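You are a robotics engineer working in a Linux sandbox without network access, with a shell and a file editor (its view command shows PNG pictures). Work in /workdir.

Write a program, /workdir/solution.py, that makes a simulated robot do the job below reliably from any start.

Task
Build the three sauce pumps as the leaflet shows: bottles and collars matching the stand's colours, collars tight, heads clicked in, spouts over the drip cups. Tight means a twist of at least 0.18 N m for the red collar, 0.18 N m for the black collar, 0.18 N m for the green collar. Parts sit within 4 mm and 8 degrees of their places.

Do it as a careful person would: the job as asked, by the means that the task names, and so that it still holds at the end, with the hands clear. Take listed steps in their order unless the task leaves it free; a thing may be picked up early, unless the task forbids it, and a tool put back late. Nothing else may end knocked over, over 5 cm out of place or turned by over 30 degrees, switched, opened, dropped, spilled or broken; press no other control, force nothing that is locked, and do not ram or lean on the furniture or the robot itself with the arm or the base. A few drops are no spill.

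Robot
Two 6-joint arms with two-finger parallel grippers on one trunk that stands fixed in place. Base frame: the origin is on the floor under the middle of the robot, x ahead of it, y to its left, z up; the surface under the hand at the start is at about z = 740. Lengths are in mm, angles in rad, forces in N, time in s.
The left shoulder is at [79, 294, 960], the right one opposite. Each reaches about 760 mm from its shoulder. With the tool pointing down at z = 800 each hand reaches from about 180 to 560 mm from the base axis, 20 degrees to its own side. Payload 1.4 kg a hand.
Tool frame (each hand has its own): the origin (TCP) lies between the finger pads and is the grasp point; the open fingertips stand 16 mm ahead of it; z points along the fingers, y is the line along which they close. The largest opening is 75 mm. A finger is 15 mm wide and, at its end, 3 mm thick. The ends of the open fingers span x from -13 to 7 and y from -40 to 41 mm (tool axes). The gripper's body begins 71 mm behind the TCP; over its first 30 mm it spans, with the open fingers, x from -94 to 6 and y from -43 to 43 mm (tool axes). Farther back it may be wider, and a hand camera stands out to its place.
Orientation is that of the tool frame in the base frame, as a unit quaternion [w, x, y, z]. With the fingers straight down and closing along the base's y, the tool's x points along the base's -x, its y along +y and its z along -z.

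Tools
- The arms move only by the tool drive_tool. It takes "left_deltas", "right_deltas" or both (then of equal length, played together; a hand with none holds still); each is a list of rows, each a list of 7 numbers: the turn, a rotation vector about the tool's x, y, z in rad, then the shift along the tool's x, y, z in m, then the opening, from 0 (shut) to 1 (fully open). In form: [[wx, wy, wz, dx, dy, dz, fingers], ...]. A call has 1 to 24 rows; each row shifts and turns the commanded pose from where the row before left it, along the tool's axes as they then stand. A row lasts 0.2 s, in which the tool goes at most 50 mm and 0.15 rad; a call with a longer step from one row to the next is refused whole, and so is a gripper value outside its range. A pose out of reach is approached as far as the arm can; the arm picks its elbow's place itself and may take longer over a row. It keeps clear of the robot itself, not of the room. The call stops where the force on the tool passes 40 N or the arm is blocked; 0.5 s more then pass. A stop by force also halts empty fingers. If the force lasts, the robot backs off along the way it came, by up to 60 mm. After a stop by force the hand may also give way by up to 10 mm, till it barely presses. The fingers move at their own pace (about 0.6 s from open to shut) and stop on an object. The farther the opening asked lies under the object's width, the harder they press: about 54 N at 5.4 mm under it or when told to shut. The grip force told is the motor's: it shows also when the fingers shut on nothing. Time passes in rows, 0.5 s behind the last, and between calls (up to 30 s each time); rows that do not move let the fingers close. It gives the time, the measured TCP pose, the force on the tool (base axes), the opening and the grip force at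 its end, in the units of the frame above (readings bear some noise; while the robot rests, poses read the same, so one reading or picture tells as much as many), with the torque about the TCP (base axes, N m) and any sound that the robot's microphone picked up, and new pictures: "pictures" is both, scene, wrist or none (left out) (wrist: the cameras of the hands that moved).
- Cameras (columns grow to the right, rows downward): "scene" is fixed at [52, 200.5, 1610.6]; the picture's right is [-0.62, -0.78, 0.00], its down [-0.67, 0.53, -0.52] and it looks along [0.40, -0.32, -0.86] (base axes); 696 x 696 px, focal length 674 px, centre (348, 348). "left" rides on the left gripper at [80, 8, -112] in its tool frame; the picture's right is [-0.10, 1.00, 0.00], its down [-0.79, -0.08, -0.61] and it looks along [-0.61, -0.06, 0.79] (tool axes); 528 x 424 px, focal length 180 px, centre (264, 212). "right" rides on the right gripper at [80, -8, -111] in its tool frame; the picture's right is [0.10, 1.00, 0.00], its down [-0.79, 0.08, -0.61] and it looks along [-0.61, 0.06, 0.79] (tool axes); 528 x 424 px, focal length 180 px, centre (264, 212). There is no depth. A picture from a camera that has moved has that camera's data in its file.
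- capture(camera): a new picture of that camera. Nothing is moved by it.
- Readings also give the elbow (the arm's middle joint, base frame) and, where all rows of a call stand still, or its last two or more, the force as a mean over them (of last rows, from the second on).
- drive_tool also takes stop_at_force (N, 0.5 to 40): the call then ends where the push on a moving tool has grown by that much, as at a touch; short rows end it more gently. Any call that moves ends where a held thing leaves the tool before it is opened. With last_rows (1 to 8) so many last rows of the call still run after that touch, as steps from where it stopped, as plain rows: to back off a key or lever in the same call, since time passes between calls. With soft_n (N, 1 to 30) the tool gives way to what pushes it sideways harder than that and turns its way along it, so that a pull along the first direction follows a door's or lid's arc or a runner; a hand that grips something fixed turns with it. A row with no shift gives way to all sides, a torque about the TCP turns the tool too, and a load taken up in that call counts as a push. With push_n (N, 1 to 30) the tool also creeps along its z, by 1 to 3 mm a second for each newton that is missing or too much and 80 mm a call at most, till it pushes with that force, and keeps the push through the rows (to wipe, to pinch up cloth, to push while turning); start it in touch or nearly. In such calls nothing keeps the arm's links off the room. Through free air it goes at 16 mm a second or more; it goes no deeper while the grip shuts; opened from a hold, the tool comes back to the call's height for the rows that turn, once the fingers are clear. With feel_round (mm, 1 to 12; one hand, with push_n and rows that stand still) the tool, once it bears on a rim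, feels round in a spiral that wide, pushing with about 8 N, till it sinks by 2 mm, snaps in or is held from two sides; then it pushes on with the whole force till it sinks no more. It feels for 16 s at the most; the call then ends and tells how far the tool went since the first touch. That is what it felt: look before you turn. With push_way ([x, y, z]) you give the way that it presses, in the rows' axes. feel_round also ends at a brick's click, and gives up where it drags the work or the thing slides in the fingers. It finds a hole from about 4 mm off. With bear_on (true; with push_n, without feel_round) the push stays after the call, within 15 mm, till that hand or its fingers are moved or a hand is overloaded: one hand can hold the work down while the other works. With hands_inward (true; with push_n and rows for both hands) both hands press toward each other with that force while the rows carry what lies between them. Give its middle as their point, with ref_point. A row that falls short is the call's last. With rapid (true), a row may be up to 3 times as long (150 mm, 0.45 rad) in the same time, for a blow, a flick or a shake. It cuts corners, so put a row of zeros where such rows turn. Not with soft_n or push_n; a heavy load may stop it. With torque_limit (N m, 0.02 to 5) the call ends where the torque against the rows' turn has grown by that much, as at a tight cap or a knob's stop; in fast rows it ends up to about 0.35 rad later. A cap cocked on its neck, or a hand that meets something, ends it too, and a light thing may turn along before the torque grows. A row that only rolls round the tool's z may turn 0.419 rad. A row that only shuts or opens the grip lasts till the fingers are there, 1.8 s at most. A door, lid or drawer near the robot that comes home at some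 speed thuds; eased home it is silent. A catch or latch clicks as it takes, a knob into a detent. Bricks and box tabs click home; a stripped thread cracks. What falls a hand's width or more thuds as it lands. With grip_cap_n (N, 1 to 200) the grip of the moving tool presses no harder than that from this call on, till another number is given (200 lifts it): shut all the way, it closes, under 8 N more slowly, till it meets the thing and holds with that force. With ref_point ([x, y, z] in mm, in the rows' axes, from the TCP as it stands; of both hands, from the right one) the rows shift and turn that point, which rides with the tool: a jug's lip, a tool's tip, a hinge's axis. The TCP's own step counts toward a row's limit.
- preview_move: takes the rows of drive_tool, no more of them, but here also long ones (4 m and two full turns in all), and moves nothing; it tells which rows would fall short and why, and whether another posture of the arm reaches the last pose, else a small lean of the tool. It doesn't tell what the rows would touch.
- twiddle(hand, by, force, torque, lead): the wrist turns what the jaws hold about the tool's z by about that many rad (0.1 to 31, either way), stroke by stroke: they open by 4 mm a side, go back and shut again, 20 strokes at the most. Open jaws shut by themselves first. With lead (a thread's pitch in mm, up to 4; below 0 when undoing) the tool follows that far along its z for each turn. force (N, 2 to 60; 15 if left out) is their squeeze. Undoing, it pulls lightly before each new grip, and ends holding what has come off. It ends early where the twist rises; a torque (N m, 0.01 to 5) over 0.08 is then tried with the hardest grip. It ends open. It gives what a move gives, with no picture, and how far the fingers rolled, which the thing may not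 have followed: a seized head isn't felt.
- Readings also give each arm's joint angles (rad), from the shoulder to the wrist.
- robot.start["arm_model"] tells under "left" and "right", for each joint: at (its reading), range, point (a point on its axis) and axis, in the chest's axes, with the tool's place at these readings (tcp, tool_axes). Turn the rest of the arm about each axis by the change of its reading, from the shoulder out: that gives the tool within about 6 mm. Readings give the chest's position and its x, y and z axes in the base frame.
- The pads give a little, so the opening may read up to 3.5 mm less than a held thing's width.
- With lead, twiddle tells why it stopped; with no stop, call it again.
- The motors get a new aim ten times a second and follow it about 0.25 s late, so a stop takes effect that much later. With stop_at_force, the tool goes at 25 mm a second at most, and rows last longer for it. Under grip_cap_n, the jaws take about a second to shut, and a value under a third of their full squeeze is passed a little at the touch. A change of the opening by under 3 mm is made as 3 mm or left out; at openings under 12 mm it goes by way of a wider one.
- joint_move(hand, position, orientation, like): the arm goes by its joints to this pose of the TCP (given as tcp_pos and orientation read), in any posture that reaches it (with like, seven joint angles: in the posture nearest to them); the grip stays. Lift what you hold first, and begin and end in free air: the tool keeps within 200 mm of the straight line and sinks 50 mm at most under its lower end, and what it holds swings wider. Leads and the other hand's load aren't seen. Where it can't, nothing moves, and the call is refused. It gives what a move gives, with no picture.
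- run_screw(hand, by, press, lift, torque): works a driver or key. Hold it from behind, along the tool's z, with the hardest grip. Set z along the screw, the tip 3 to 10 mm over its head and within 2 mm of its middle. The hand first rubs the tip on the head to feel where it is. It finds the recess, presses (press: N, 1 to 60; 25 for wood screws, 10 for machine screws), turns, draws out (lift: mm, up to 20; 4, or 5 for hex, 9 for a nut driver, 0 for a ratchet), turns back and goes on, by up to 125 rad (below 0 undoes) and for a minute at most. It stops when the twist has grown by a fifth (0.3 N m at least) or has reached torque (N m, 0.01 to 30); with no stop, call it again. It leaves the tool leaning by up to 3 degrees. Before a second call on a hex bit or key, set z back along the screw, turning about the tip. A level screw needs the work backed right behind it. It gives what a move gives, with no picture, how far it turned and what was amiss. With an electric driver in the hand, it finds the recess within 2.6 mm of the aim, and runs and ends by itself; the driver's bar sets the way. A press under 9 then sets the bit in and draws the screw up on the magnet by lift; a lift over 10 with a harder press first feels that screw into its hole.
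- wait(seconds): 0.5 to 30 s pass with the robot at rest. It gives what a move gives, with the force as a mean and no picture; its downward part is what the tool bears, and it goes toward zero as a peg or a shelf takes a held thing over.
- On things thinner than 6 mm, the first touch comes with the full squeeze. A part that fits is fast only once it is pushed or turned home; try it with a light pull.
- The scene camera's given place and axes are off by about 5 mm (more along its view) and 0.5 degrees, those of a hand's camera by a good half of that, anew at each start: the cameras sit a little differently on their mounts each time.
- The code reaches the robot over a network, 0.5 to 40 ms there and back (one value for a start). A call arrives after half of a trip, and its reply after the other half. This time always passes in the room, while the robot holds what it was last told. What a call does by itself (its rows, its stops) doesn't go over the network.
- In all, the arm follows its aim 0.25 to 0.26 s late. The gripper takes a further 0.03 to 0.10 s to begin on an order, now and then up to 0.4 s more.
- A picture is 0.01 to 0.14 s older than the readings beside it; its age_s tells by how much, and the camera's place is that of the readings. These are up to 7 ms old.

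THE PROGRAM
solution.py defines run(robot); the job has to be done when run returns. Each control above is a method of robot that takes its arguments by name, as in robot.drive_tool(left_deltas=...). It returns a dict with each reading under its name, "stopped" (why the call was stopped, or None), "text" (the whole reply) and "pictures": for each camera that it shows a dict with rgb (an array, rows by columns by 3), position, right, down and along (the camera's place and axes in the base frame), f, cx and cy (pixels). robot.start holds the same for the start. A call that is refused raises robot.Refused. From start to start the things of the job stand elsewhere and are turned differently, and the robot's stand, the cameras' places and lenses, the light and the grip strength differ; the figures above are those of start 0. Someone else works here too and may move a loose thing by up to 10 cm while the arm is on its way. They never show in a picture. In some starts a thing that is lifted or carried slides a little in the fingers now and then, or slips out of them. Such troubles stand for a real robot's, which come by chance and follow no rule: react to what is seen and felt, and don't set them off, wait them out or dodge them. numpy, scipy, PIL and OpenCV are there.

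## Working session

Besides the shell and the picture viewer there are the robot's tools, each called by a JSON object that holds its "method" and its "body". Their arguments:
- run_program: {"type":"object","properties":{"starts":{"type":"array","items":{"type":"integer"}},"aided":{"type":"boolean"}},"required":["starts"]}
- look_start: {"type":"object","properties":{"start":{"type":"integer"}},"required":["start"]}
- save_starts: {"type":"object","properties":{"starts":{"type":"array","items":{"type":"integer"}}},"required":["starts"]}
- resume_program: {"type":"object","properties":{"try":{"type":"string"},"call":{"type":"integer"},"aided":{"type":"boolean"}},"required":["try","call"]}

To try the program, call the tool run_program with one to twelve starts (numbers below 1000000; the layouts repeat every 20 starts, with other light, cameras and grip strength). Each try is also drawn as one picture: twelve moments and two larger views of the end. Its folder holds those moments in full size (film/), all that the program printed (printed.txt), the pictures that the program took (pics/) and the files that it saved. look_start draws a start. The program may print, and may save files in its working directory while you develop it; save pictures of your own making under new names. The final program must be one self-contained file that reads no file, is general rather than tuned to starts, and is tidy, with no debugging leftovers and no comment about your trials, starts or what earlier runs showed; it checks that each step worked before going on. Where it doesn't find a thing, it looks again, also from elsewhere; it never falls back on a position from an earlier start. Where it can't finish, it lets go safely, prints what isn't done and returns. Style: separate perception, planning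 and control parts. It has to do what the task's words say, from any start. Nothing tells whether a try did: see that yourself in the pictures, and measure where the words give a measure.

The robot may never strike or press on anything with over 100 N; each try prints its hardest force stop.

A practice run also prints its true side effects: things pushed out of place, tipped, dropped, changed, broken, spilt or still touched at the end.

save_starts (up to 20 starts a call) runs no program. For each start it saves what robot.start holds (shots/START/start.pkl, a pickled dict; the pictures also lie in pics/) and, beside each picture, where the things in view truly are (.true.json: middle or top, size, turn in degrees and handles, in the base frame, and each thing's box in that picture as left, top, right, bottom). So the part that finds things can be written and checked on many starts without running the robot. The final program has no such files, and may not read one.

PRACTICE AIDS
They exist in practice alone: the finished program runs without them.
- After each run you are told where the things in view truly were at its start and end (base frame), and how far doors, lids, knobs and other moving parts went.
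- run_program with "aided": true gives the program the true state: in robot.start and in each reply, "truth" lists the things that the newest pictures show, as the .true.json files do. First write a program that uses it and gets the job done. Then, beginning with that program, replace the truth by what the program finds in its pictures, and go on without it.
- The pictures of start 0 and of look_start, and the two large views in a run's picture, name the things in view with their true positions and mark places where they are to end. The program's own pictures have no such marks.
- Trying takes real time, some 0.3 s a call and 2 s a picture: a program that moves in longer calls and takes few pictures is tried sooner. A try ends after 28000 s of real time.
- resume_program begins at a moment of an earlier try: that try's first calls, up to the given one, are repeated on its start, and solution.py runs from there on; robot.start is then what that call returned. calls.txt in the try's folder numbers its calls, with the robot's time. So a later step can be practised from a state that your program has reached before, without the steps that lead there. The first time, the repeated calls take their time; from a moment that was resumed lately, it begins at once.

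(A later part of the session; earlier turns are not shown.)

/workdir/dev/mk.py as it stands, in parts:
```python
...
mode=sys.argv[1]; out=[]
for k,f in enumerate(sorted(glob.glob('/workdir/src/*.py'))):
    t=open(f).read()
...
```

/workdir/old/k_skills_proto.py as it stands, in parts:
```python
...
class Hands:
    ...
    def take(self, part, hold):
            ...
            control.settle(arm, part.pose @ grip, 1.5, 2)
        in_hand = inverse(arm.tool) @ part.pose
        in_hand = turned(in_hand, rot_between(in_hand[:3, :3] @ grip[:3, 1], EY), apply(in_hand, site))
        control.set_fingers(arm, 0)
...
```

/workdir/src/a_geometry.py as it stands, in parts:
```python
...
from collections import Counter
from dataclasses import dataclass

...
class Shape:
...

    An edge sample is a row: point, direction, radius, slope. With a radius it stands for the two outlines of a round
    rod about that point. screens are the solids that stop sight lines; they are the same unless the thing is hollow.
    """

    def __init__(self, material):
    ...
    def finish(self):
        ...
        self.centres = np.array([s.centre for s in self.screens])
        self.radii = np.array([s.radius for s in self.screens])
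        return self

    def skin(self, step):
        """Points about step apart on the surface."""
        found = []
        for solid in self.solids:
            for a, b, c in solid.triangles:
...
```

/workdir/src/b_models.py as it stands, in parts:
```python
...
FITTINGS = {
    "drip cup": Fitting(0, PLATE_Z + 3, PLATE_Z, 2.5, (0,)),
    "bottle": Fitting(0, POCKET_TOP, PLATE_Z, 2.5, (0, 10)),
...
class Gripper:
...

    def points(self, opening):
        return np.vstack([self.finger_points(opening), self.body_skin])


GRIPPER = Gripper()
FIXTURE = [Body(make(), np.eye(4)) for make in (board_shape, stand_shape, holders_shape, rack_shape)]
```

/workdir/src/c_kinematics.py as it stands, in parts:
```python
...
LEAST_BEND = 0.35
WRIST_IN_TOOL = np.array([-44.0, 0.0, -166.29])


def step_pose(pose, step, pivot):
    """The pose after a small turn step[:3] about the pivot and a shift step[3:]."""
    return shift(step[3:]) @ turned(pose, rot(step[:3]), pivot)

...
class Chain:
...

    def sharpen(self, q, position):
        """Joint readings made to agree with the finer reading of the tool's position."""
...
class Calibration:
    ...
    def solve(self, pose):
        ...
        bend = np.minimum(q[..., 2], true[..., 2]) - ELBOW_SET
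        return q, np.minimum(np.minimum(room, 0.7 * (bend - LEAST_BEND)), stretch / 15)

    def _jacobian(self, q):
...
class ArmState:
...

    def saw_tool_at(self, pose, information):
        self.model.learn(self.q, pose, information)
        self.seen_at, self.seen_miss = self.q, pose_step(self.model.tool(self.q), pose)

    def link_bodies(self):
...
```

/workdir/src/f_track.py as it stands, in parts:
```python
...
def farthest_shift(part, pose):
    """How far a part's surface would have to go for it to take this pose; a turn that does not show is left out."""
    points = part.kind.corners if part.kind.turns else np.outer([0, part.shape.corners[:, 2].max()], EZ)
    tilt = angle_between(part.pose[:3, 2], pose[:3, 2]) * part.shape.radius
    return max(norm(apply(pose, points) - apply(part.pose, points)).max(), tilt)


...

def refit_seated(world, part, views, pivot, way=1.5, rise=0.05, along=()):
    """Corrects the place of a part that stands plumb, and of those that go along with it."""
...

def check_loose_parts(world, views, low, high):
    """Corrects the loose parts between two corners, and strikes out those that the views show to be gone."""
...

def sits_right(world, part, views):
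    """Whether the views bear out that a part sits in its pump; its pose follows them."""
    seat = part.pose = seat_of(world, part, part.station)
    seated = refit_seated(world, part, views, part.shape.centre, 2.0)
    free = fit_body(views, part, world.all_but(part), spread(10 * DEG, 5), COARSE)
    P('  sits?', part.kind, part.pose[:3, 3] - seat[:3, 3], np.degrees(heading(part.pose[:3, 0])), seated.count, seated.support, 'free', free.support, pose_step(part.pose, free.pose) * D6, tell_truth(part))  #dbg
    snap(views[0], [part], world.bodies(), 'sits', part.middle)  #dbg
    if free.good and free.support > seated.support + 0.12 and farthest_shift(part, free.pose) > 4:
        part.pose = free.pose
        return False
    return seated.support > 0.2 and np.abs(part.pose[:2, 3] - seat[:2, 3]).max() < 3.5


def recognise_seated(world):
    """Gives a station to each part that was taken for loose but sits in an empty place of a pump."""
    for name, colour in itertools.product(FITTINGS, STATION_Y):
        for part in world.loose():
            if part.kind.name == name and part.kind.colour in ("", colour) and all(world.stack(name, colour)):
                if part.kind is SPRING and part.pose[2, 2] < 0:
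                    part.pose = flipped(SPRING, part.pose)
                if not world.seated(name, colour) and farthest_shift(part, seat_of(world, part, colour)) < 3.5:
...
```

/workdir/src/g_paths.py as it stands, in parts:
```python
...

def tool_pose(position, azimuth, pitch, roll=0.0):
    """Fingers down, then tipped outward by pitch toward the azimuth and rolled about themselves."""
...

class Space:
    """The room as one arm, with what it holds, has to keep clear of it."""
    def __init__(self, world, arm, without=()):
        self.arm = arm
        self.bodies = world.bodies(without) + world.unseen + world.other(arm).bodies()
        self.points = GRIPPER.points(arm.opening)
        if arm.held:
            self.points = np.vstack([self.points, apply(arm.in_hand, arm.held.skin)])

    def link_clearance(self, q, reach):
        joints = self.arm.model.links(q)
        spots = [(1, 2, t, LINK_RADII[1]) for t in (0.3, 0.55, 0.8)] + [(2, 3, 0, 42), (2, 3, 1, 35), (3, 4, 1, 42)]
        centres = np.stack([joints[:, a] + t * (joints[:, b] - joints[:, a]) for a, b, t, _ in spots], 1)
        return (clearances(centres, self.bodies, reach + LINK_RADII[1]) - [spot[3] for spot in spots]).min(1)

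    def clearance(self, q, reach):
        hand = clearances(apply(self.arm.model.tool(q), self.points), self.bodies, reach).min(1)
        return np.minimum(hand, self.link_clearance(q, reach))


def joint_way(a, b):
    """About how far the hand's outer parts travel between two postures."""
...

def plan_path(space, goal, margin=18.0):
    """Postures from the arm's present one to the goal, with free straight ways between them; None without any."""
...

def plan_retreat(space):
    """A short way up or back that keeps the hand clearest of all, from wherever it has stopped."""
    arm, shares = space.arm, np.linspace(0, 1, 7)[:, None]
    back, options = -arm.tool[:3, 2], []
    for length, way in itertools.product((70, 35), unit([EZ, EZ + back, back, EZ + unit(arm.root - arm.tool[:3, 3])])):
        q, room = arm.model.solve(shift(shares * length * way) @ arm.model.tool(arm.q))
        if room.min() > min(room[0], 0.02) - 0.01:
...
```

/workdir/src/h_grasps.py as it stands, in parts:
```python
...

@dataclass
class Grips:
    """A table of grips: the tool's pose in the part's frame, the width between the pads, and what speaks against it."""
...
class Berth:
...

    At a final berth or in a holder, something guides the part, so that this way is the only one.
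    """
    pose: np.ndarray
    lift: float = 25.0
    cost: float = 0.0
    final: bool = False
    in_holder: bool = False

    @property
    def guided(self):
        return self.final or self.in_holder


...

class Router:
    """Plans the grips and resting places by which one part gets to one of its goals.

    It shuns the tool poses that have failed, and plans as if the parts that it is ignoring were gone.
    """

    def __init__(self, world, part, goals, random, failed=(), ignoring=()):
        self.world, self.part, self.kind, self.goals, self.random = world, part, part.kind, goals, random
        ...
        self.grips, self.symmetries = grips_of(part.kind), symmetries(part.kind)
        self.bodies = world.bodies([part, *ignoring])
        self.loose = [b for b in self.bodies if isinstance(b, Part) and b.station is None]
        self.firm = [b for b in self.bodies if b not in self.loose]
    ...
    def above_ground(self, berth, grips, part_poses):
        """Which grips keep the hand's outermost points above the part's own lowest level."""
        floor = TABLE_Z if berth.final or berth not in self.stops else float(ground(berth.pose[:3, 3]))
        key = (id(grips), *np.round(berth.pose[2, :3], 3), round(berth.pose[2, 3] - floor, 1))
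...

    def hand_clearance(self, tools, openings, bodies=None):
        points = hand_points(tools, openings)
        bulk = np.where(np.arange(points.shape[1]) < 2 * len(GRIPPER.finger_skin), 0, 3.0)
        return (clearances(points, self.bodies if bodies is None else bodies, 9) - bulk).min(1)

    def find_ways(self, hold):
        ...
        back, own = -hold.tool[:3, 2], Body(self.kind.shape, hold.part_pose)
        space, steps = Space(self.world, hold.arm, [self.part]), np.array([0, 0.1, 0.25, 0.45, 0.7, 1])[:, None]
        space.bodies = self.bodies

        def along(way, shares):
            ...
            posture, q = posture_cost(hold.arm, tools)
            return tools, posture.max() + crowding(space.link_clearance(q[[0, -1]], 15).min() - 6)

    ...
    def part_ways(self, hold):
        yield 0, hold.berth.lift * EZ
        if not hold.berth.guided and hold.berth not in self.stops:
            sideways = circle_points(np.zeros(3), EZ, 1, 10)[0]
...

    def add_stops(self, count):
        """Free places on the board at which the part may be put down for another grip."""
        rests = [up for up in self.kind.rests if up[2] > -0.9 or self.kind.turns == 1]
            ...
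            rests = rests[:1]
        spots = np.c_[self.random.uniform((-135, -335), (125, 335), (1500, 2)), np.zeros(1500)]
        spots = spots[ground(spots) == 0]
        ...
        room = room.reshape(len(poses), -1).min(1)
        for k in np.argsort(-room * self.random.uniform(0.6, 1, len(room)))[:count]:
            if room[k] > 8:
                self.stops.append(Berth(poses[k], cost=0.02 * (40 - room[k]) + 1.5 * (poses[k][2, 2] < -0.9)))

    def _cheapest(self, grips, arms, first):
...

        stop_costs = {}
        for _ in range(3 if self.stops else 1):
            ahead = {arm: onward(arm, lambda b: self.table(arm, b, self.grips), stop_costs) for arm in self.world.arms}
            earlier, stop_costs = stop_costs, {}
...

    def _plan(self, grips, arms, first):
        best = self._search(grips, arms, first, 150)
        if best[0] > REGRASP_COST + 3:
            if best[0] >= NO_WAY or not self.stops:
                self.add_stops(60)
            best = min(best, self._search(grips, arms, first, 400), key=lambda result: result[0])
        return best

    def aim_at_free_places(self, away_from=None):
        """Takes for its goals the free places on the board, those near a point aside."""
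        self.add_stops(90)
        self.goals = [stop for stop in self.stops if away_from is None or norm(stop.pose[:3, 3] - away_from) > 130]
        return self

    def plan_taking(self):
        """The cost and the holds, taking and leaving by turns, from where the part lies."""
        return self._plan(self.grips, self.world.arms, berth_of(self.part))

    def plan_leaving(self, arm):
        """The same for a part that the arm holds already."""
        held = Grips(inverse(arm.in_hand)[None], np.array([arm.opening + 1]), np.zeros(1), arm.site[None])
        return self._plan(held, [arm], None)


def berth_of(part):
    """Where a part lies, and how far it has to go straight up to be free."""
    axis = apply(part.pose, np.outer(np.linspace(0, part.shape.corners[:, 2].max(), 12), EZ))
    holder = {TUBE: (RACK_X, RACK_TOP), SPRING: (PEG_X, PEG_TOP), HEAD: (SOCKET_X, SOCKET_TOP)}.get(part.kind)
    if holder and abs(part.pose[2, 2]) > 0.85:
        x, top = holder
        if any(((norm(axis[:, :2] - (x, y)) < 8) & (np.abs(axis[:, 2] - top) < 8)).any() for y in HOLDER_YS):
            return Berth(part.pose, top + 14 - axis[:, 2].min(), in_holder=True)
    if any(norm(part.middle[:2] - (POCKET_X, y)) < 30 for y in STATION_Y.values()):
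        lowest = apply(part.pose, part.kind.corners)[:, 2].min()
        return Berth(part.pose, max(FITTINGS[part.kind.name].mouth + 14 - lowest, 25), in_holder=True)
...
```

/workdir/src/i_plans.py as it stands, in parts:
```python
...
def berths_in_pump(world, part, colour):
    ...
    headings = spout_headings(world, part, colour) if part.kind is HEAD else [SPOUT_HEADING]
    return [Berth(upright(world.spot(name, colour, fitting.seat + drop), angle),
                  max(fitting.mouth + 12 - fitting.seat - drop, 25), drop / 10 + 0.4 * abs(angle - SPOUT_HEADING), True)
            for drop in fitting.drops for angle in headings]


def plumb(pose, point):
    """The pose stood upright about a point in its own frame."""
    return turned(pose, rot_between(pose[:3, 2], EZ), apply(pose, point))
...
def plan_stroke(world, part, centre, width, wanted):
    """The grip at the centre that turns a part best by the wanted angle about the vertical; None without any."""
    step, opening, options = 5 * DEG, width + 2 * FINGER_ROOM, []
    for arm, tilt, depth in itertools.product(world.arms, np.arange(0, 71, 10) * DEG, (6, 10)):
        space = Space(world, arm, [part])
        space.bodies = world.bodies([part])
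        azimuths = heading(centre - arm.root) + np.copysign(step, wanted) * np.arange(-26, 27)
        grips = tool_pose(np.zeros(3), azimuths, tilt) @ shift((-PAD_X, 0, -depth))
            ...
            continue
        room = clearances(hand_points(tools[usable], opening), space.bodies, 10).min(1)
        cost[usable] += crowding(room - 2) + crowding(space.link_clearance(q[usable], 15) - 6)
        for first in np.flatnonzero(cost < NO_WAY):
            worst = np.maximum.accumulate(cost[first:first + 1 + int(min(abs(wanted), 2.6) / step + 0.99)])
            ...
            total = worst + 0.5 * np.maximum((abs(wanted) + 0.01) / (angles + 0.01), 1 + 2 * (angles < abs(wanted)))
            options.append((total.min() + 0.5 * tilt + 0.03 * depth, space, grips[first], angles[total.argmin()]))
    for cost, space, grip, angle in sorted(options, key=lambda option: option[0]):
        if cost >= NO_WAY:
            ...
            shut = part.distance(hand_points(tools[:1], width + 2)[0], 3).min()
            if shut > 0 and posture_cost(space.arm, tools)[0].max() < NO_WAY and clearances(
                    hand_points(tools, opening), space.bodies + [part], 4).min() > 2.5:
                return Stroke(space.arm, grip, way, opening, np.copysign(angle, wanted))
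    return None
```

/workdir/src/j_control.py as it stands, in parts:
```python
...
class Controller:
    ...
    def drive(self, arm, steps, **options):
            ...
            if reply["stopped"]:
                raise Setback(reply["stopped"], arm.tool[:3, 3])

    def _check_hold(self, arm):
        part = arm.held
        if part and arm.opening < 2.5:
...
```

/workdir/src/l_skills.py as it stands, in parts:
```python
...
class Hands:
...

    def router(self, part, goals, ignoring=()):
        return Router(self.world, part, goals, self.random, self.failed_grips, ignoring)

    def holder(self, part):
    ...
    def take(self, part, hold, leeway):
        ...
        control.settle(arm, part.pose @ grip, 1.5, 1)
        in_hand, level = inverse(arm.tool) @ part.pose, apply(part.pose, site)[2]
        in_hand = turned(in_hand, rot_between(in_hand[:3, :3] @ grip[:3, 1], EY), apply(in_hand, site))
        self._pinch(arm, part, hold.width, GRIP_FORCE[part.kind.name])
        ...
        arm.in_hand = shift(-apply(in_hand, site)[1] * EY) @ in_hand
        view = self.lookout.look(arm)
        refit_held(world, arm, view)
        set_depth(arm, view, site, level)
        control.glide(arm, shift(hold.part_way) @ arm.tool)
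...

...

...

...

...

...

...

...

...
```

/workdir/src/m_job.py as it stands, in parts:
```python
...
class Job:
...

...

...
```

```bash
cd /workdir; cat > dev/t.py <<'EOF'
import sys; sys.path[:0]=['/workdir/src','/workdir/dev']
from m_job import *
import dbg
for run,cp,task,res in (('032_start2',306,('tube','green'),(2.81,1.19,-9.21)),('032_start2',329,('tube','green'),(1.46,2.99,-5.58)),('032_start5',320,('tube','black'),(2.79,.26,-.63))):
    job=dbg.restore(f'runs/{run}/cp/{cp}.pkl'); r=job.choose(*task); c,h=r.plan_taking(); h=h[0]
    print(dbg.describe(h),h.opening,h.hand_way, h.tool[:3,:3].T)
    rack=FIXTURE[3].shape.skin(2)
    for name,T in (('plan',h.tool),('blocked',shift(-np.array(res))@h.tool)):
        for b in GRIPPER.bodies(T,h.opening):
            d=b.distance(rack,40); k=d.argmin(); print('  ',name,d[k].round(1),rack[k],apply(inverse(T),rack[k]))
EOF
python dev/t.py; rm -f out.txt
```

```text
r(67,-223,21 w8 tilt28) 20.0 [-18.7  -2.9  35.3] [[-0.8 -0.4 -0.5]
 [-0.4  0.9 -0.1]
 [ 0.5  0.1 -0.9]]
   plan 3.2 [ 105.2 -184.3   99.5] [-81.3  11.  -48.8]
   plan -4.5 [ 105.2 -218.6   97.4] [-66.8 -20.1 -49.4]
   plan 10.9 [ 105.2 -256.9   99.5] [-52.6 -55.5 -54.1]
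   plan 40.0 [ 105.2 -339.3   99.5] [ -20.2 -131.   -60.2]
   blocked 8.8 [ 105.2 -192.    99.5] [-76.8   5.1 -39.9]
   blocked -0.9 [ 105.2 -230.8   99.5] [-61.5 -30.4 -42.7]
   blocked 19.7 [ 105.2 -266.6   99.5] [-47.3 -63.2 -45.3]
   blocked 40.0 [ 105.2 -339.3   99.5] [ -18.7 -129.8  -50.7]
r(66,-226,20 w8 tilt38) 20.0 [-21.1 -12.4  31.7] [[-0.7 -0.3 -0.6]
 [-0.4  0.9  0.1]
 [ 0.5  0.3 -0.8]]
   plan 11.9 [ 105.2 -214.3   99.5] [-80.6   0.7 -39.1]
   plan -2.6 [ 105.2 -248.2   99.5] [-70.9 -30.1 -49.6]
   plan 7.9 [ 105.2 -272.4   99.5] [-64.1 -52.1 -57.1]
   plan 40.0 [ 105.2 -339.3   99.5] [ -45.1 -112.8  -77.8]
   blocked 14.3 [ 105.2 -218.2   99.5] [-78.   -1.2 -34.2]
   blocked 0.5 [ 105.2 -252.1   99.5] [-68.4 -32.  -44.7]
   blocked 12.2 [ 105.2 -278.3   99.5] [-61.  -55.7 -52.8]
   blocked 40.0 [ 105.2 -339.3   99.5] [ -43.7 -111.1  -71.7]
r(78,-293,23 w21 tilt38) 32.8 [-31.9  -0.   41.1] [[-0.8 -0.2 -0.6]
 [-0.1  1.  -0.1]
 [ 0.6  0.  -0.8]]
   plan 2.8 [ 105.2 -264.7   99.5] [-72.   17.  -44.1]
   plan -1.7 [ 105.2 -319.    99.5] [-62.9 -36.5 -44.1]
   plan 20.9 [ 105.2 -339.3   99.5] [-59.5 -56.5 -44.1]
   plan 40.0 [ 105.2 -339.3   99.5] [-59.5 -56.5 -44.1]
   blocked 5.4 [ 105.2 -266.6   99.5] [-73.5  15.1 -41.9]
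   blocked 0.9 [ 105.2 -320.9   99.5] [-64.4 -38.4 -41.9]
   blocked 23.1 [ 105.2 -339.3   99.5] [-61.3 -56.6 -41.9]
   blocked 40.0 [ 105.2 -339.3   99.5] [-61.3 -56.6 -41.9]
```

```bash
cd /workdir
python - <<'EOF'
import re
def sub(f,a,b,n=1):
    p='/workdir/src/'+f; t=open(p).read(); assert t.count(a)>=1,(f,a); open(p,'w').write(t.replace(a,b) if n==0 else t.replace(a,b,n))
# geometry: ridges
sub('a_geometry.py','''        self.radii = np.array([s.radius for s in self.screens])
        return self
''','''        self.radii = np.array([s.radius for s in self.screens])
        thin = self.edges[self.edges[:, 6] < 5]
        self.ridges = np.vstack([np.c_[thin[:, :3] + way * thin[:, 3:6] * (thin[:, 6:7] == 0), thin[:, 6]]
                                 for way in (-2, 0, 2)])
        self.ridges = self.ridges[np.unique(np.floor(self.ridges / 2.5), axis=0, return_index=True)[1]]
        return self
''')
sub('a_geometry.py','''    rod about that point. screens are the solids that stop sight lines; they are the same unless the thing is hollow.
''','''    rod about that point. screens are the solids that stop sight lines; they are the same unless the thing is hollow.
    ridges are small balls, as point and radius, along all that is sharp or thin.
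''')
sub('b_models.py','''    def points(self, opening):
        return np.vstack([self.finger_points(opening), self.body_skin])
''','''    def points(self, opening):
        return np.vstack([self.finger_points(opening), self.body_skin])

    def distance(self, points, openings, reach, bulk):
        """The distance of points in the tool's frame; the palm and the camera count as thicker by bulk."""
        mirrored = np.c_[points[:, 0], np.abs(points[:, 1]) - openings / 2, points[:, 2]]
        body = np.minimum(self.palm.distance(points, reach + bulk), self.camera.distance(points, reach + bulk))
        return np.minimum(self.fingers[0].distance(mirrored, reach), body - bulk)
''')
# kinematics: the robot's own body
sub('c_kinematics.py','''WRIST_IN_TOOL = np.array([-44.0, 0.0, -166.29])
''','''WRIST_IN_TOOL = np.array([-44.0, 0.0, -166.29])

# The robot keeps these balls on its hand, as point and radius, off its chassis and the columns under its shoulders.
HAND_BALLS = np.array([[0, 0, 0, 44], [88, 0, -120, 28], [-44, 0, -80, 86], [*WRIST_IN_TOOL, 50]])
CHASSIS_CORNER, COLUMN_RADIUS, COLUMN_TOP = np.array([160.0, 420.0, 850.0]), 55.0, 1005.0
''')
sub('c_kinematics.py','''    def sharpen(self, q, position):''','''    def body_room(self, tools):
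        """How far the hand is from being stopped by the robot's own body."""
        balls = apply(tools, HAND_BALLS[:, :3])
        chassis = np.stack([balls[..., 0], np.abs(balls[..., 1]), balls[..., 2]], -1) - CHASSIS_CORNER
        column = np.stack([norm(balls[..., :2] - self.root[:2]) - COLUMN_RADIUS, balls[..., 2] - COLUMN_TOP], -1)
        return (np.minimum(norm(np.maximum(chassis, 0)), norm(np.maximum(column, 0))) - HAND_BALLS[:, 3]).min(-1)

    def sharpen(self, q, position):''')
sub('c_kinematics.py','''        return q, np.minimum(np.minimum(room, 0.7 * (bend - LEAST_BEND)), stretch / 15)
''','''        body = self.chain.body_room(self.chain.forward(q))
        return q, np.min([room, 0.7 * (bend - LEAST_BEND), stretch / 15, body / 100], 0)
''')
sub('c_kinematics.py','''    def saw_tool_at(self, pose, information):
        self.model.learn(self.q, pose, information)
        self.seen_at, self.seen_miss = self.q, pose_step(self.model.tool(self.q), pose)
''','''    def saw_tool_at(self, pose, information=None):
        if information is not None:
            self.model.learn(self.q, pose, information)
        self.seen_at, self.seen_miss = self.q, pose_step(self.model.tool(self.q), pose)
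        if self.held:
            self.held.pose = pose @ self.in_hand
''')
sub('k_looking.py','''        if arm.held:
            arm.held.pose = arm.tool @ arm.in_hand
''','')
# paths
sub('g_paths.py','''def tool_pose(position''','''def ridges_of(bodies):
    """The ridges that stand clear of the board."""
    ridges = np.vstack([np.c_[apply(b.pose, b.shape.ridges[:, :3]), b.shape.ridges[:, 3]] for b in bodies])
    return ridges[ridges[:, 2] > PLATE_Z + 4]


def ridge_clearances(tools, openings, ridges, reach, bulk=0.0):
    """The distance from the hand at each pose to the nearest ridge, which could slip between the points on its skin."""
    middles, out = apply(tools, np.array([0, 0, -80.0])), np.full(len(tools), float(reach))
    centre = middles.mean(0)
    ridges = ridges[norm(ridges[:, :3] - centre) < norm(middles - centre).max() + 145 + reach]
    local = apply(inverse(tools), ridges[:, :3])
    pose, ridge = np.nonzero((np.abs(local[..., 1]) < 70 + reach) & (np.abs(local[..., 0]) < 112 + reach)
                             & (local[..., 2] < FINGERTIP + 6 + reach))
    distance = GRIPPER.distance(local[pose, ridge], np.broadcast_to(openings, len(tools))[pose], reach + 5, bulk)
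    np.minimum.at(out, pose, distance - ridges[ridge, 3])
    return out


def tool_pose(position''')
sub('g_paths.py','''        self.bodies = world.bodies(without) + world.unseen + world.other(arm).bodies()
        self.points''','''        self.bodies = world.bodies(without) + world.unseen + world.other(arm).bodies()
        self.ridges = ridges_of(world.bodies(without))
        self.points''')
sub('g_paths.py','''    def link_clearance(self, q, reach):
        joints = self.arm.model.links(q)
        spots = [(1, 2, t, LINK_RADII[1]) for t in (0.3, 0.55, 0.8)] + [(2, 3, 0, 42), (2, 3, 1, 35), (3, 4, 1, 42)]
        centres = np.stack([joints[:, a] + t * (joints[:, b] - joints[:, a]) for a, b, t, _ in spots], 1)
        return (clearances(centres, self.bodies, reach + LINK_RADII[1]) - [spot[3] for spot in spots]).min(1)

    def clearance(self, q, reach):
        hand = clearances(apply(self.arm.model.tool(q), self.points), self.bodies, reach).min(1)
        return np.minimum(hand, self.link_clearance(q, reach))
''','''    def clearance(self, q, reach):
        arm, tools = self.arm, self.arm.model.tool(q)
        return np.min([clearances(apply(tools, self.points), self.bodies, reach).min(1),
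                       ridge_clearances(tools, arm.opening, self.ridges, reach),
                       link_clearances(arm, q, self.bodies, reach), 3 * arm.chain.body_room(arm.chain.forward(q))], 0)
''')
sub('g_paths.py','''class Space:''','''def link_clearances(arm, q, bodies, reach):
    joints = arm.model.links(q)
    spots = [(1, 2, t, LINK_RADII[1]) for t in (0.3, 0.55, 0.8)] + [(2, 3, 0, 42), (2, 3, 1, 35), (3, 4, 1, 42)]
    centres = np.stack([joints[:, a] + t * (joints[:, b] - joints[:, a]) for a, b, t, _ in spots], 1)
    return (clearances(centres, bodies, reach + LINK_RADII[1]) - [spot[3] for spot in spots]).min(1)


class Space:''')
t=open('/workdir/src/g_paths.py').read()
a=t.index('def plan_path'); b=t.index('def plan_retreat')
t=t[:a]+'''def ways_out(arm, tool):
    """Directions in which the hand may get clear from a pose."""
    back, home = -tool[:3, 2], unit((arm.root - tool[:3, 3]) * (1, 1, 0))
    return unit([EZ, back, EZ + back, EZ + home, 0.3 * EZ + home, EZ + np.cross(EZ, home), EZ - np.cross(EZ, home)])


def plan_path(space, goal):
    """Postures from the arm's present one to the goal, with free straight ways between them; None without any."""
    arm, ends = space.arm, np.array([space.arm.q, goal])
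    folded = np.concatenate([ends + (0, a, b, c, 0, 0) for a, b, c in (
        (-0.12, 0, 0), (-0.3, 0, 0.15), (-0.6, 0.3, 0.2), (-0.9, 0.6, 0.2), (-0.2, -0.3, 0.3))])
    for margin, slope, count in ((18, 0.12, 2), (14, 0.06, 7), (7, 0.02, 7)):
        moved, room = arm.model.solve(np.array([shift(length * way) @ tool for tool in arm.model.tool(ends)
                                                for way in ways_out(arm, tool)[:count] for length in (30, 70, 130)]))
        between = np.vstack([moved[room > 0.02], np.clip(folded, JOINT_LOW + 0.08, JOINT_HIGH - 0.08)])
        path = shortest_path(space, ends, between, margin, slope)
        if path is not None:
            return path
    return None


def shortest_path(space, ends, between, margin, slope):
    """Near its ends a path has to gain clearance only at the slope, till it has the margin."""
    end_room = space.clearance(ends, margin)

    def clear(q):
        needed = np.minimum(margin, (end_room - 1.5 + slope * joint_way(q[:, None], ends)).min(1))
        return space.clearance(q, margin) >= needed - 1e-6

    def free(a, b):
        q = np.linspace(a, b, int(joint_way(a, b) / 14) + 3)
        return all(clear(part).all() for part in (q[1::4], q))

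    nodes = np.vstack([ends, between[clear(between)]])
    cost, checked = joint_way(nodes[:, None], nodes) + 40, {}
    while True:
        distance, previous = dijkstra(cost, indices=0, return_predecessors=True)
        if not np.isfinite(distance[1]):
            return None
        route = [1]
        while route[0] != 0:
            route.insert(0, previous[route[0]])
        for a, b in zip(route, route[1:]):
            if (a, b) not in checked:
                checked[a, b] = free(nodes[a], nodes[b])
            if not checked[a, b]:
                cost[a, b] = cost[b, a] = 0
                break
        else:
            return nodes[route]


'''+t[b:]
t=t.replace('''    arm, shares = space.arm, np.linspace(0, 1, 7)[:, None]
    back, options = -arm.tool[:3, 2], []
    for length, way in itertools.product((70, 35), unit([EZ, EZ + back, back, EZ + unit(arm.root - arm.tool[:3, 3])])):
''','''    arm, shares, options = space.arm, np.linspace(0, 1, 7)[:, None], []
    for length, way in itertools.product((70, 35), ways_out(arm, arm.tool)[:4]):
''')
open('/workdir/src/g_paths.py','w').write(t)

# grasps
sub('h_grasps.py','''    At a final berth or in a holder, something guides the part, so that this way is the only one.
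    """
    pose: np.ndarray
    lift: float = 25.0
    cost: float = 0.0
    final: bool = False
    in_holder: bool = False

    @property
    def guided(self):
        return self.final or self.in_holder
''','''    Where something guides the part, this way is the only one. An open berth is a free place on the board.
    """
    pose: np.ndarray
    lift: float = 25.0
    cost: float = 0.0
    guided: bool = False
    open: bool = False
''')
sub('h_grasps.py','in_holder=True','guided=True',0)
sub('h_grasps.py','''        self.bodies = world.bodies([part, *ignoring])
''','''        self.bodies = world.bodies([part, *ignoring]) + list(foreseen)
        self.ridges = ridges_of(self.bodies)
''')
sub('h_grasps.py','''failed=(), ignoring=()):''','''failed=(), ignoring=(), foreseen=()):''')
sub('h_grasps.py','''    It shuns the tool poses that have failed, and plans as if the parts that it is ignoring were gone.
''','''    It shuns the tool poses that have failed. It plans as if the parts that it is ignoring were gone, and as if the
    foreseen bodies were there.
''')
sub('h_grasps.py','''floor = TABLE_Z if berth.final or berth not in self.stops else float(ground(berth.pose[:3, 3]))''','''floor = 0.0 if berth.open else TABLE_Z''')
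sub('h_grasps.py','''    def hand_clearance(self, tools, openings, bodies=None):
        points = hand_points(tools, openings)
        bulk = np.where(np.arange(points.shape[1]) < 2 * len(GRIPPER.finger_skin), 0, 3.0)
        return (clearances(points, self.bodies if bodies is None else bodies, 9) - bulk).min(1)
''','''    def hand_clearance(self, tools, openings):
        return hand_clearances(tools, openings, self.bodies, self.ridges)
''')
sub('h_grasps.py','''class Router:''','''def hand_clearances(tools, openings, bodies, ridges, bulk=3.0):
    """The room about the hand at tool poses. Its body, which lies farther from the tool's point, needs bulk more."""
    points = hand_points(tools, openings)
    thicker = np.where(np.arange(points.shape[1]) < 2 * len(GRIPPER.finger_skin), 0, bulk)
    room = (clearances(points, bodies, 9) - thicker).min(1)
    free = room > 0
    if free.any():
        openings = np.broadcast_to(openings, len(tools))[free]
        room[free] = np.minimum(room[free], ridge_clearances(tools[free], openings, ridges, 9, bulk - 1) - 1)
    return room


class Router:''')
sub('h_grasps.py','''        space, steps = Space(self.world, hold.arm, [self.part]), np.array([0, 0.1, 0.25, 0.45, 0.7, 1])[:, None]
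        space.bodies = self.bodies
''','''        steps = np.array([0, 0.1, 0.25, 0.45, 0.7, 1])[:, None]
''')
sub('h_grasps.py','crowding(space.link_clearance(q[[0, -1]], 15).min() - 6)','crowding(link_clearances(hold.arm, q[[0, -1]], self.bodies, 15).min() - 6)')
sub('h_grasps.py','if not hold.berth.guided and hold.berth not in self.stops:','if not hold.berth.guided and not hold.berth.open:')
sub('h_grasps.py','''    def add_stops(self, count):
        """Free places on the board at which the part may be put down for another grip."""''','''    def free_places(self, count, farthest=125):
        """Berths on the board at which the part may be put down."""''')
sub('h_grasps.py','(125, 335), (1500, 2))','(farthest, 335), (1500, 2))')
sub('h_grasps.py','''        for k in np.argsort(-room * self.random.uniform(0.6, 1, len(room)))[:count]:
            if room[k] > 8:
                self.stops.append(Berth(poses[k], cost=0.02 * (40 - room[k]) + 1.5 * (poses[k][2, 2] < -0.9)))
''','''        return [Berth(poses[k], cost=0.02 * (40 - room[k]) + 1.5 * (poses[k][2, 2] < -0.9), open=True)
                for k in np.argsort(-room * self.random.uniform(0.6, 1, len(room)))[:count] if room[k] > 8]
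''')
sub('h_grasps.py','''        stop_costs = {}
        for _ in range(3 if self.stops else 1):
''','''        stop_costs, earlier = {}, {}
        for _ in range(3 if self.stops else 1 if first else 0):
''')
t=open('/workdir/src/h_grasps.py').read()
a=t.index('    def _plan(self'); b=t.index('def berth_of')
t=t[:a]+'''    def _plan(self, grips, arms, first):
        best = self._search(grips, arms, first, 150)
        if best[0] > REGRASP_COST + 3 and not self.goals[0].open:
            if best[0] >= NO_WAY or not self.stops:
                self.stops += self.free_places(60)
            best = min(best, self._search(grips, arms, first, 400), key=lambda result: result[0])
        return best

    def aim_at_free_places(self, away_from=None):
        """Takes for its goals the free places on the near half of the board, those near a point aside."""
        self.goals = [place for place in self.free_places(90, 20)
                      if away_from is None or norm(place.pose[:3, 3] - away_from) > 130][:50]
        return self

    def cost_of_taking(self):
        """What it costs to lift the part from where it lies, wherever it is to go."""
        berth = berth_of(self.part)
        self.goals = [berth]
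        return self._search(self.grips, self.world.arms, berth, 150)[0] / 2

    def plan_taking(self):
        """The cost and the holds, taking and leaving by turns, from where the part lies."""
        return self._plan(self.grips, self.world.arms, berth_of(self.part))

    def plan_leaving(self, arm):
        """The same for a part that the arm holds already. If the fingers are in the way, it is let go from higher up."""
        held = Grips(inverse(arm.in_hand)[None], np.array([arm.opening + 1]), np.zeros(1), arm.site[None])
        self.goals = self.goals + [replace(goal, pose=shift(rise * EZ) @ goal.pose, cost=goal.cost + rise)
                                   for goal in self.goals if self.kind is CUP or goal.open for rise in (3, 7)
                                   if goal.cost < 3]
        return self._plan(held, [arm], None)


'''+t[b:]
open('/workdir/src/h_grasps.py','w').write(t)
sub('a_geometry.py','from dataclasses import dataclass','from dataclasses import dataclass, replace')
sub('i_plans.py','''    step, opening, options = 5 * DEG, width + 2 * FINGER_ROOM, []
    for arm, tilt, depth in itertools.product(world.arms, np.arange(0, 71, 10) * DEG, (6, 10)):
        space = Space(world, arm, [part])
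        space.bodies = world.bodies([part])
''','''    step, opening, options = 5 * DEG, width + 2 * FINGER_ROOM, []
    bodies = world.bodies([part])
    ridges = ridges_of(bodies)
    for arm, tilt, depth in itertools.product(world.arms, np.arange(0, 71, 10) * DEG, (6, 10)):
''')
sub('i_plans.py','''        room = clearances(hand_points(tools[usable], opening), space.bodies, 10).min(1)
        cost[usable] += crowding(room - 2) + crowding(space.link_clearance(q[usable], 15) - 6)
''','''        room = hand_clearances(tools[usable], opening, bodies, ridges)
        cost[usable] += crowding(room - 1) + crowding(link_clearances(arm, q[usable], bodies, 15) - 6)
''')
sub('i_plans.py','0.03 * depth, space, grips[first]','0.03 * depth, arm, grips[first]')
sub('i_plans.py','for cost, space, grip, angle in','for cost, arm, grip, angle in')
sub('i_plans.py','''            if shut > 0 and posture_cost(space.arm, tools)[0].max() < NO_WAY and clearances(
                    hand_points(tools, opening), space.bodies + [part], 4).min() > 2.5:
                return Stroke(space.arm, grip,''','''            room = hand_clearances(tools, opening, bodies + [part], ridges_of(bodies + [part])).min()
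            if shut > 0 and room > 1.6 and posture_cost(arm, tools)[0].max() < NO_WAY:
                return Stroke(arm, grip,''')
sub('j_control.py','''                raise Setback(reply["stopped"], arm.tool[:3, 3])
''','''                raise Setback(reply["stopped"], arm.tool[:3, 3])
            if "would meet" in reply["text"]:
                raise Setback("the robot is in its own way")
''')
EOF
```

```text
(no output)
```

```bash
cd /workdir; cat > dev/ed.py <<'EOF'
def sub(f,a,b,n=1):
    p='/workdir/src/'+f; t=open(p).read(); assert t.count(a)>=1,(f,a); open(p,'w').write(t.replace(a,b) if n==0 else t.replace(a,b,n))
def between(f,a,b,new):
    "replace from the start of a up to (not including) b; b=None: to the end"
    p='/workdir/src/'+f; t=open(p).read(); i=t.index(a); j=len(t) if b is None else t.index(b,i+1); open(p,'w').write(t[:i]+new+t[j:])
EOF
PYTHONPATH=$PYTHONPATH:/workdir/dev python - <<'EOF'
from ed import *
between('h_grasps.py','        self.goals = self.goals + [replace','def berth_of','''        cost, holds = self._plan(held, [arm], None)
        if holds:
            return cost, holds
        places = self.goals if self.goals[0].open else self.stops
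        places += [replace(place, pose=shift(6 * EZ) @ place.pose, cost=place.cost + 3) for place in places[:50]]
        return self._search(held, [arm], None, 400)


''')
sub('b_models.py','PLATE_Z, 2.5, (0,)),','PLATE_Z, 2.5, (0, 3, 7)),')
between('i_plans.py','    return [Berth(upright(world.spot','def plumb','''    return [Berth(upright(world.spot(name, colour, fitting.seat + drop), angle),
                  lift=max(fitting.mouth + 12 - fitting.seat - drop, 25), guided=True,
                  cost=2.4 * (drop - fitting.drops[0]) / (fitting.drops[-1] + 1) + 0.4 * abs(angle - SPOUT_HEADING))
            for drop in fitting.drops for angle in headings]


''')
between('f_track.py','def refit_seated','def check_loose_parts','''def refit_seated(world, part, views, way, along=()):
    """Corrects the place of a part that stands plumb, and of those that go along with it.

    way is the doubt about it: one number, or one along the first view's line of sight and one across it.
    """
    sight, deep = axes_from(EZ, part.middle - views[0].eye), np.broadcast_to(way, 2)
    turn = 0.1 if part.kind is HEAD and not along else 0.03
    covariance = block_diag(np.diag(np.square([0.001, 0.001, turn])), sight * np.square([deep[1], deep[0], 0.4]) @ sight.T)
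    fit = fit_body(views, part, [body for body in world.all_but(part) if body not in along], covariance, FINE, along=along)
    P('  seated' if not along else '  track', part.kind, apply(fit.pose, part.shape.centre) - part.middle, fit.count, fit.support)  #dbg
    if fit.usable:
        moved = upright(apply(fit.pose, part.shape.centre) * (1, 1, 0) + part.pose[2, 3] * EZ, heading(fit.pose[:3, 0]))
        motion = moved @ inverse(part.pose)
        for body in (part, *along):
            body.pose = motion @ body.pose
    return fit


def steer_by(world, arm, view, stack, point):
    """Corrects the hand's pose, across the line of sight to a point, by where a pump's parts show in its view."""
    sight = axes_from(point - view.eye, EZ)
    covariance = block_diag((0.25 * DEG) ** 2 * np.eye(3), sight * np.square([1.5, 1.5, 0.1]) @ sight.T)
    fit = fit_body([view], stack[0], [body for body in world.all_but(stack[0]) if body not in stack], covariance, FINE,
                   apply(inverse(stack[0].pose), point), stack[1:])
    P('  steer', apply(fit.pose @ inverse(stack[0].pose), point) - point, fit.count, fit.support)  #dbg
    if fit.usable:
        back = stack[0].pose @ inverse(fit.pose)
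        view.pose = back @ view.pose
        arm.saw_tool_at(back @ arm.tool)


def fit_held(world, arm, view, swing, slide, widths):
    """The held part's pose, if it may have swung between the pads and slid across the line of sight."""
    part, tool = arm.held, arm.tool[:3, :3]
    sight = axes_from(apply(part.pose, arm.site) - view.eye, tool[:, 1])
    covariance = block_diag(tool * np.square([0.7 * DEG, swing, 0.7 * DEG]) @ tool.T,
                            sight * np.square([slide, 0.5, 0.05]) @ sight.T)
    return fit_body([view], part, world.all_but(part), covariance, widths, arm.site)


def set_held(arm, pose):
    P('  in hand', arm.held.kind, pose_step(arm.in_hand @ shift(arm.site), inverse(arm.tool) @ pose @ shift(arm.site)) * D6)  #dbg
    arm.held.pose, arm.in_hand = pose, inverse(arm.tool) @ pose


def refit_held(world, arm, view):
    fit = fit_held(world, arm, view, 0.7 * DEG, 1.2, FINE)
    if fit.good:
        set_held(arm, fit.pose)


def notice_slip(world, arm, view):
    """Corrects the held part's pose in the hand only if another one fits clearly better; tells whether it did.

    A picture hardly shows a slip along the line of sight, so that share is inferred: things slip downward.
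    """
    part = arm.held
    firm = fit_held(world, arm, view, 0.3 * DEG, 0.4, FINE[1:])
    slipped = max((fit_held(world, arm, view, *doubt) for doubt in (
        (3 * DEG, 2, FINE), (8 * DEG, 5, COARSE), (20 * DEG, 8, (12, *COARSE)))), key=lambda fit: fit.support)
    moved = farthest_shift(part, slipped.pose)
    P('  slip?', firm.count, firm.support, slipped.count, slipped.support, moved)  #dbg
    slid = slipped.good and slipped.support > firm.support + 0.07 and moved > 1
    if slid:
        site, closing = apply(part.pose, arm.site), arm.tool[:3, 1]
        sight, down = unit(site - view.eye), closing * closing[2] - EZ
        shown = down - sight * (sight @ down)
        fall = max(0, (apply(slipped.pose, arm.site) - site) @ shown / (shown @ shown + 0.05))
        set_held(arm, shift(fall * (sight @ down) * sight) @ slipped.pose)
        refit_held(world, arm, view)
    snap(view, [part], world.all_but(None), 'slipped' if slid else 'held', part.middle)  #dbg
    return slid


''')
sub('d_vision.py','''    @property
    def good(self):''','''    @property
    def usable(self):
        return self.support > 0.2 and self.count > 8

    @property
    def good(self):''')
between('f_track.py','def sits_right','def recognise_seated','''def sits_right(world, part, views):
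    """Whether the views bear out that a part sits in its pump; its pose and those of the parts under it follow them."""
    stack, part.pose = world.stack(part.kind.name, part.station), seat_of(world, part, part.station)
    if part.kind is HEAD:
        refit_seated(world, part, views, 1.0)
        part.pose = seat_of(world, part, part.station)
    if stack:
        refit_seated(world, part, views, 1.5, stack)
    seat = seat_of(world, part, part.station)
    seated = refit_seated(world, part, views, 0.5 if stack else 2.0)
    free = fit_body(views, part, world.all_but(part), spread(10 * DEG, 5), COARSE)
    P('  sits?', part.kind, part.pose[:3, 3] - seat[:3, 3], np.degrees(heading(part.pose[:3, 0])), seated.count, seated.support, 'free', free.support, pose_step(part.pose, free.pose) * D6, tell_truth(part))  #dbg
    snap(views[0], [part], world.bodies(), 'sits', part.middle)  #dbg
    if free.good and free.support > seated.support + 0.15 and farthest_shift(part, free.pose) > 2.5:
        part.pose = free.pose
        return False
    return seated.support > 0.2 and np.abs(part.pose[:2, 3] - seat[:2, 3]).max() < 3.5


''')
sub('f_track.py','''    points = part.kind.corners if part.kind.turns else np.outer([0, part.shape.corners[:, 2].max()], EZ)
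    tilt = angle_between(part.pose[:3, 2], pose[:3, 2]) * part.shape.radius
    return max(norm(apply(pose, points) - apply(part.pose, points)).max(), tilt)
''','''    if not part.kind.turns:
        pose = frame(rot_between(part.pose[:3, 2], pose[:3, 2]) @ part.pose[:3, :3], pose[:3, 3])
    return norm(apply(pose, part.kind.corners) - apply(part.pose, part.kind.corners)).max()
''')
sub('i_plans.py','''@dataclass
class Stroke:''','''class Hunch:
    """Where a mouth may truly lie from where it seems to be. It is least sure along the line of sight."""

    STEP = 0.2

    def __init__(self, sight, play):
        self.sight, self.play = unit(sight), play
        self.along, aside = np.mgrid[-30:31, -30:31] * self.STEP
        self.offsets = np.stack([aside, self.along, 0 * aside], -1) @ axes_from(EZ, sight).T
        self.odds = (1 + ((self.along / 1.3) ** 2 + (aside / 0.5) ** 2) / 3) ** -2.5

    def best(self):
        chance = ndimage.gaussian_filter(self.odds, np.hypot(0.4, self.play / 2) / self.STEP, mode="constant")
        return self.offsets.reshape(-1, 3)[chance.argmax()]

    def rule_out(self, offset):
        """Takes in that the tip has met the rim at this offset from the mouth."""
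        self.odds *= 0.1 + 0.9 * ramp(norm((self.offsets - offset)[..., :2]), self.play - 0.3, self.play + 0.5)

    def feel_depth(self, offset):
        """Takes in the height at which the tip seems to be while it lies on the rim."""
        along = offset[2] * norm(self.sight[:2]) / min(self.sight[2], -0.1)
        P('  depth says', along)  #dbg
        self.odds *= (1 + ((self.along - along) * self.sight[2] / 0.55) ** 2 / 3) ** -1.5


@dataclass
class Stroke:''')
# skills
sub('l_skills.py','''    def router(self, part, goals, ignoring=()):
        return Router(self.world, part, goals, self.random, self.failed_grips, ignoring)
''','''    def router(self, part, goals=(), ignoring=(), foreseen=()):
        return Router(self.world, part, goals, self.random, self.failed_grips, ignoring, foreseen)
''')
sub('l_skills.py','self.router(part, []).aim','self.router(part).aim')
sub('l_skills.py','''        in_hand, level = inverse(arm.tool) @ part.pose, apply(part.pose, site)[2]
''','''        in_hand = inverse(arm.tool) @ part.pose
''')
sub('l_skills.py','''        view = self.lookout.look(arm)
        refit_held(world, arm, view)
        set_depth(arm, view, site, level)
''','''        refit_held(world, arm, self.lookout.look(arm))
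''')
between('l_skills.py','    def _sight','    def confirm','''    def _sight(self, arm, stack, mouth):
        """Finds a pump's parts one by one, from where the held part does not hide them."""
        tool = plan_sighting(self.world, arm, self.lookout.last_view[arm], stack, mouth)
        if tool is not None:
            self.control.glide(arm, tool)
        view = self.lookout.look(arm, *stack)
        steer_by(self.world, arm, view, stack, mouth)
        for part in stack[::-1]:
            refit_seated(self.world, part, [view], (0.1, 0.7))
        snap(view, [arm.held, *stack], self.world.all_but(None), 'sight', mouth, 60, 5)  #dbg

    def _tip_offset(self, arm, colour):
        """Looks where the held part's tip is from its mouth."""
        part, name = arm.held, arm.held.kind.name
        stack, mouth = self.world.stack(name, colour), self.world.spot(name, colour, FITTINGS[name].mouth)
        view = self.lookout.glance(arm) if stack else self.lookout.look(arm)
        if stack:
            steer_by(self.world, arm, view, stack, mouth)
        snap(view, [part, *stack], self.world.all_but(None), 'aim', mouth, 50, 6)  #dbg
        return apply(part.pose, on_axis(FITTINGS[name].tip)) - mouth, view

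    def _aim(self, arm, colour, offset):
        """Steers the held part's tip to an offset from its mouth, by sight."""
        part, fitting = arm.held, FITTINGS[arm.held.kind.name]
        target = self.world.spot(part.kind.name, colour, fitting.mouth) + offset
        for gain in (1, 1, 0.7, 0.7):
            self.control.glide(arm, blend(arm.tool, tool_over(arm, on_axis(fitting.tip), target), gain))
            miss = self._tip_offset(arm, colour)[0] - offset
            P('  miss', miss, np.degrees(part.pose[:2, 2]))  #dbg
            if norm(miss[:2]) < 0.25 + 0.35 * fitting.play and angle_between(part.pose[:3, 2], EZ) < 1.5 * DEG:
                break

    def insert(self, hold, colour):
        """Puts the held part into its pump: it aims, feels whether the tip goes in, and aims anew if not."""
        arm, part, control, world = hold.arm, hold.arm.held, self.control, self.world
        fitting, stack = FITTINGS[part.kind.name], world.stack(part.kind.name, colour)
        mouth, depth = world.spot(part.kind.name, colour, fitting.mouth), fitting.mouth - fitting.tip - hold.berth.pose[2, 3]

        def entered():
            return fitting.mouth - apply(part.pose, on_axis(fitting.tip))[2]

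        if fitting.play < 1:
            self._sight(arm, stack, mouth)
        if fitting.tip:
            control.glide(arm, tool_over(arm, np.zeros(3), mouth + 7 * EZ))
        hunch = Hunch(mouth - apply(tool_over(arm, on_axis(fitting.tip), mouth), arm.mount[:3, 3]), fitting.play)
        for attempt in range(14 if fitting.play < 1 else 5):
            self._aim(arm, colour, hunch.best() + (3.5 if attempt else 5) * EZ)
            control.sink(arm, 10 - entered())
            P('  ENTERED', entered(), 'of', depth, 'aimed', hunch.best() @ axes_from(EZ, hunch.sight), tell_truth(part))  #dbg
            if entered() > min(6.5, depth - 1.2):
                break
            offset, view = self._tip_offset(arm, colour)
            P('  on rim at', offset @ axes_from(EZ, hunch.sight))  #dbg
            if not notice_slip(world, arm, view):
                hunch.rule_out(offset)
                if attempt == 0 and part.kind is not HEAD:
                    hunch.feel_depth(offset)
            control.glide(arm, shift((6 + max(entered(), 0)) * EZ) @ arm.tool)
        else:
            control.glide(arm, shift(20 * EZ) @ arm.tool)
            raise Setback(f"the {part.kind} does not go in")
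        if entered() > 6.5:
            control.sink(arm, depth + 3 - entered())
        P('  DOWN', entered(), 'of', depth)  #dbg
        views = self._let_go(hold)
        part.station = colour
        self.confirm(part, views)

''')
between('l_skills.py','        self._track(part, height, self.lookout.look(arm, part))','    def _draw_back','''        self._track(arm, part, height, self.lookout.look(arm, part))
        self.control.glide(arm, shift(apply(part.pose, on_axis(height))) @ stroke.grip, 10)
        return stroke

    def _track(self, arm, part, height, view):
        stack = self.world.stack(part.kind.name, part.station)
        steer_by(self.world, arm, view, stack if part.kind is HEAD else [part, *stack], apply(part.pose, on_axis(height)))
        if part.kind is HEAD:
            refit_seated(self.world, part, [view], (0.2, 0.6))
        snap(view, [part, *stack], self.world.all_but(None), 'track', part.middle)  #dbg

    def _grip_axis(self, part, height, width, stroke, force):
        self._track(stroke.arm, part, height, self.lookout.glance(stroke.arm))
        self.control.settle(stroke.arm, shift(apply(part.pose, on_axis(height))) @ stroke.grip, 1.5, 1)
        self._pinch(stroke.arm, part, width, force)

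''')
sub('l_skills.py','self._track(head, height, self.lookout.glance(arm))','self._track(arm, head, height, self.lookout.glance(arm))')
sub('l_skills.py','self._track(head, height, self.lookout.look(arm, head))','self._track(arm, head, height, self.lookout.look(arm, head))')
sub('l_skills.py','SCREW_GRIPS[turns > 2.4]','SCREW_GRIPS[int(turns > 2.4)]')
between('l_skills.py','    def come_free',None,'''    def come_free(self):
        """After a setback: opens an empty hand a little, and takes each hand up and away from what it may touch."""
        for arm in self.world.arms:
            if not arm.held and self.control.fingers[arm] == 0:
                self.control.release(arm, arm.opening + 10)
            space = Space(self.world, arm)
            if space.clearance(arm.q[None], 25)[0] < 25:
                self.control.follow(arm, plan_retreat(space), 15)
''')
# job
sub('m_job.py','''    def do(self, name, colour):''','''    def make_way(self):
        """Picks up early, and sets aside, each part that the pumps would put out of reach once they stand."""
        foreseen = [Part(kind, upright((POCKET_X, y, FITTINGS[kind.name].seat)))
                    for y in STATION_Y.values() for kind in (BOTTLES["red"], TUBE)]
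        for part in sorted(self.world.loose(), key=lambda part: part.middle[0]):
            if part.kind.name not in ("drip cup", "bottle") and abs(part.middle[1]) < 220 and part.middle[0] > 0:
                try:
                    if self.hands.router(part, foreseen=foreseen).cost_of_taking() > 5:
                        P('EARLY', part.kind, part.middle)  #dbg
                        self.hands.set_aside(part)
                except Setback as setback:
                    self.recover(setback)

    def do(self, name, colour):''')
sub('m_job.py','''        self.lookout.survey()
        self.complete()
''','''        self.lookout.survey()
        checkpoint(self, None)  #dbg
        self.make_way()
        self.complete()
''')
EOF
cat dev/plan.py; ls cache
```

```text
from cache import *
KINDS={str(k):k for k in [CUP,TUBE,SPRING,HEAD,*BOTTLES.values(),*COLLARS.values()]}
HOME=np.array([-0.75,-0.1,1.75,1.2,1.57,-0.4])
def known(s):
    W=world(s); L=pickle.load(open(f'/workdir/cache/p{s}.pkl','rb')); W.obstacles=L[-1][1]
    W.parts=[Part(KINDS[n],p) for n,p in L[:-1]]; return W
def goals(kind,c):
    y=STATION_Y[c]; P=lambda z,yaw=0:upright((POCKET_X,y,z),yaw); top=PLATE_Z+BOTTLE_HEIGHT; tz=top-FLANGE_Z
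    if kind is CUP: return [Berth(upright((RING_X,y,PLATE_Z)),25,0,True)]
    if kind.name=='bottle': return [Berth(P(PLATE_Z+d),50-d,d/10,True) for d in (0,10)]
    if kind is TUBE: return [Berth(P(tz+d),FLANGE_Z+10-d,d/20,True) for d in (0,12,24)]
    if kind.name=='collar': return [Berth(P(top-4),40,0,True)]
    if kind is SPRING: return [Berth(P(tz+TUBE_HEIGHT-d),d+10,(22-d)/8,True) for d in (22,16,10)]
    return [Berth(P(tz+TUBE_HEIGHT-12,np.pi+a),22,abs(a)*.6,True) for a in np.arange(-8,9)*15*DEG]
def desc(h):
    t=h.tool; return f"{h.arm.name[0]}({t[0,3]:.0f},{t[1,3]:.0f},{t[2,3]:.0f} w{h.width:.0f} tilt{np.degrees(np.arccos(-t[2,2])):.0f})"
def run(s):
    W=known(s); out=[]; rng=np.random.default_rng(0)
    for name in ('drip cup','bottle','tube','collar','spring','head'):
        todo=[p for p in W.parts if p.kind.name==name]
        for c in ('red','black','green'):
            ps=[p for p in todo if p.kind.colour in('',c)]
            if not ps: continue
            p=min(ps,key=lambda p:p.middle[0]-3*p.middle[2]); todo.remove(p); t=time.time()
            G=goals(p.kind,c); cost,H=Router(W,p,G,rng).plan_taking(); t=time.time()-t
            if cost>4 or t>3 or len(sys.argv)==2: out.append(f"{s:2d} {str(p.kind):13s} at {p.middle.round()} up {p.pose[2,2]:.1f} cost {cost:.1f} t {t:.1f} "+' '.join(map(desc,H)))
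            p.pose=G[0].pose if name!='head' else G[8].pose; p.station=c
    return '\n'.join(out)
if __name__=='__main__':
    for k in KINDS.values(): t=time.time(); n=len(grips_of(k).tools); t=time.time()-t; t>.01 and print(k,n,round(t,2))
    from multiprocessing import Pool
    with Pool(2) as P:
        for o in P.imap(run,[int(a) for a in sys.argv[1:]] or range(20)): print(o,flush=True)
body.pkl
p0.pkl
p1.pkl
p10.pkl
p11.pkl
p12.pkl
p13.pkl
p14.pkl
p15.pkl
p16.pkl
p17.pkl
p18.pkl
p19.pkl
p2.pkl
p3.pkl
p4.pkl
p5.pkl
p6.pkl
p7.pkl
p8.pkl
p9.pkl
w0.pkl
w1.pkl
w10.pkl
w11.pkl
w12.pkl
w13.pkl
w14.pkl
w15.pkl
w16.pkl
w17.pkl
w18.pkl
w19.pkl
w2.pkl
w3.pkl
w4.pkl
w5.pkl
w6.pkl
w7.pkl
w8.pkl
w9.pkl
```

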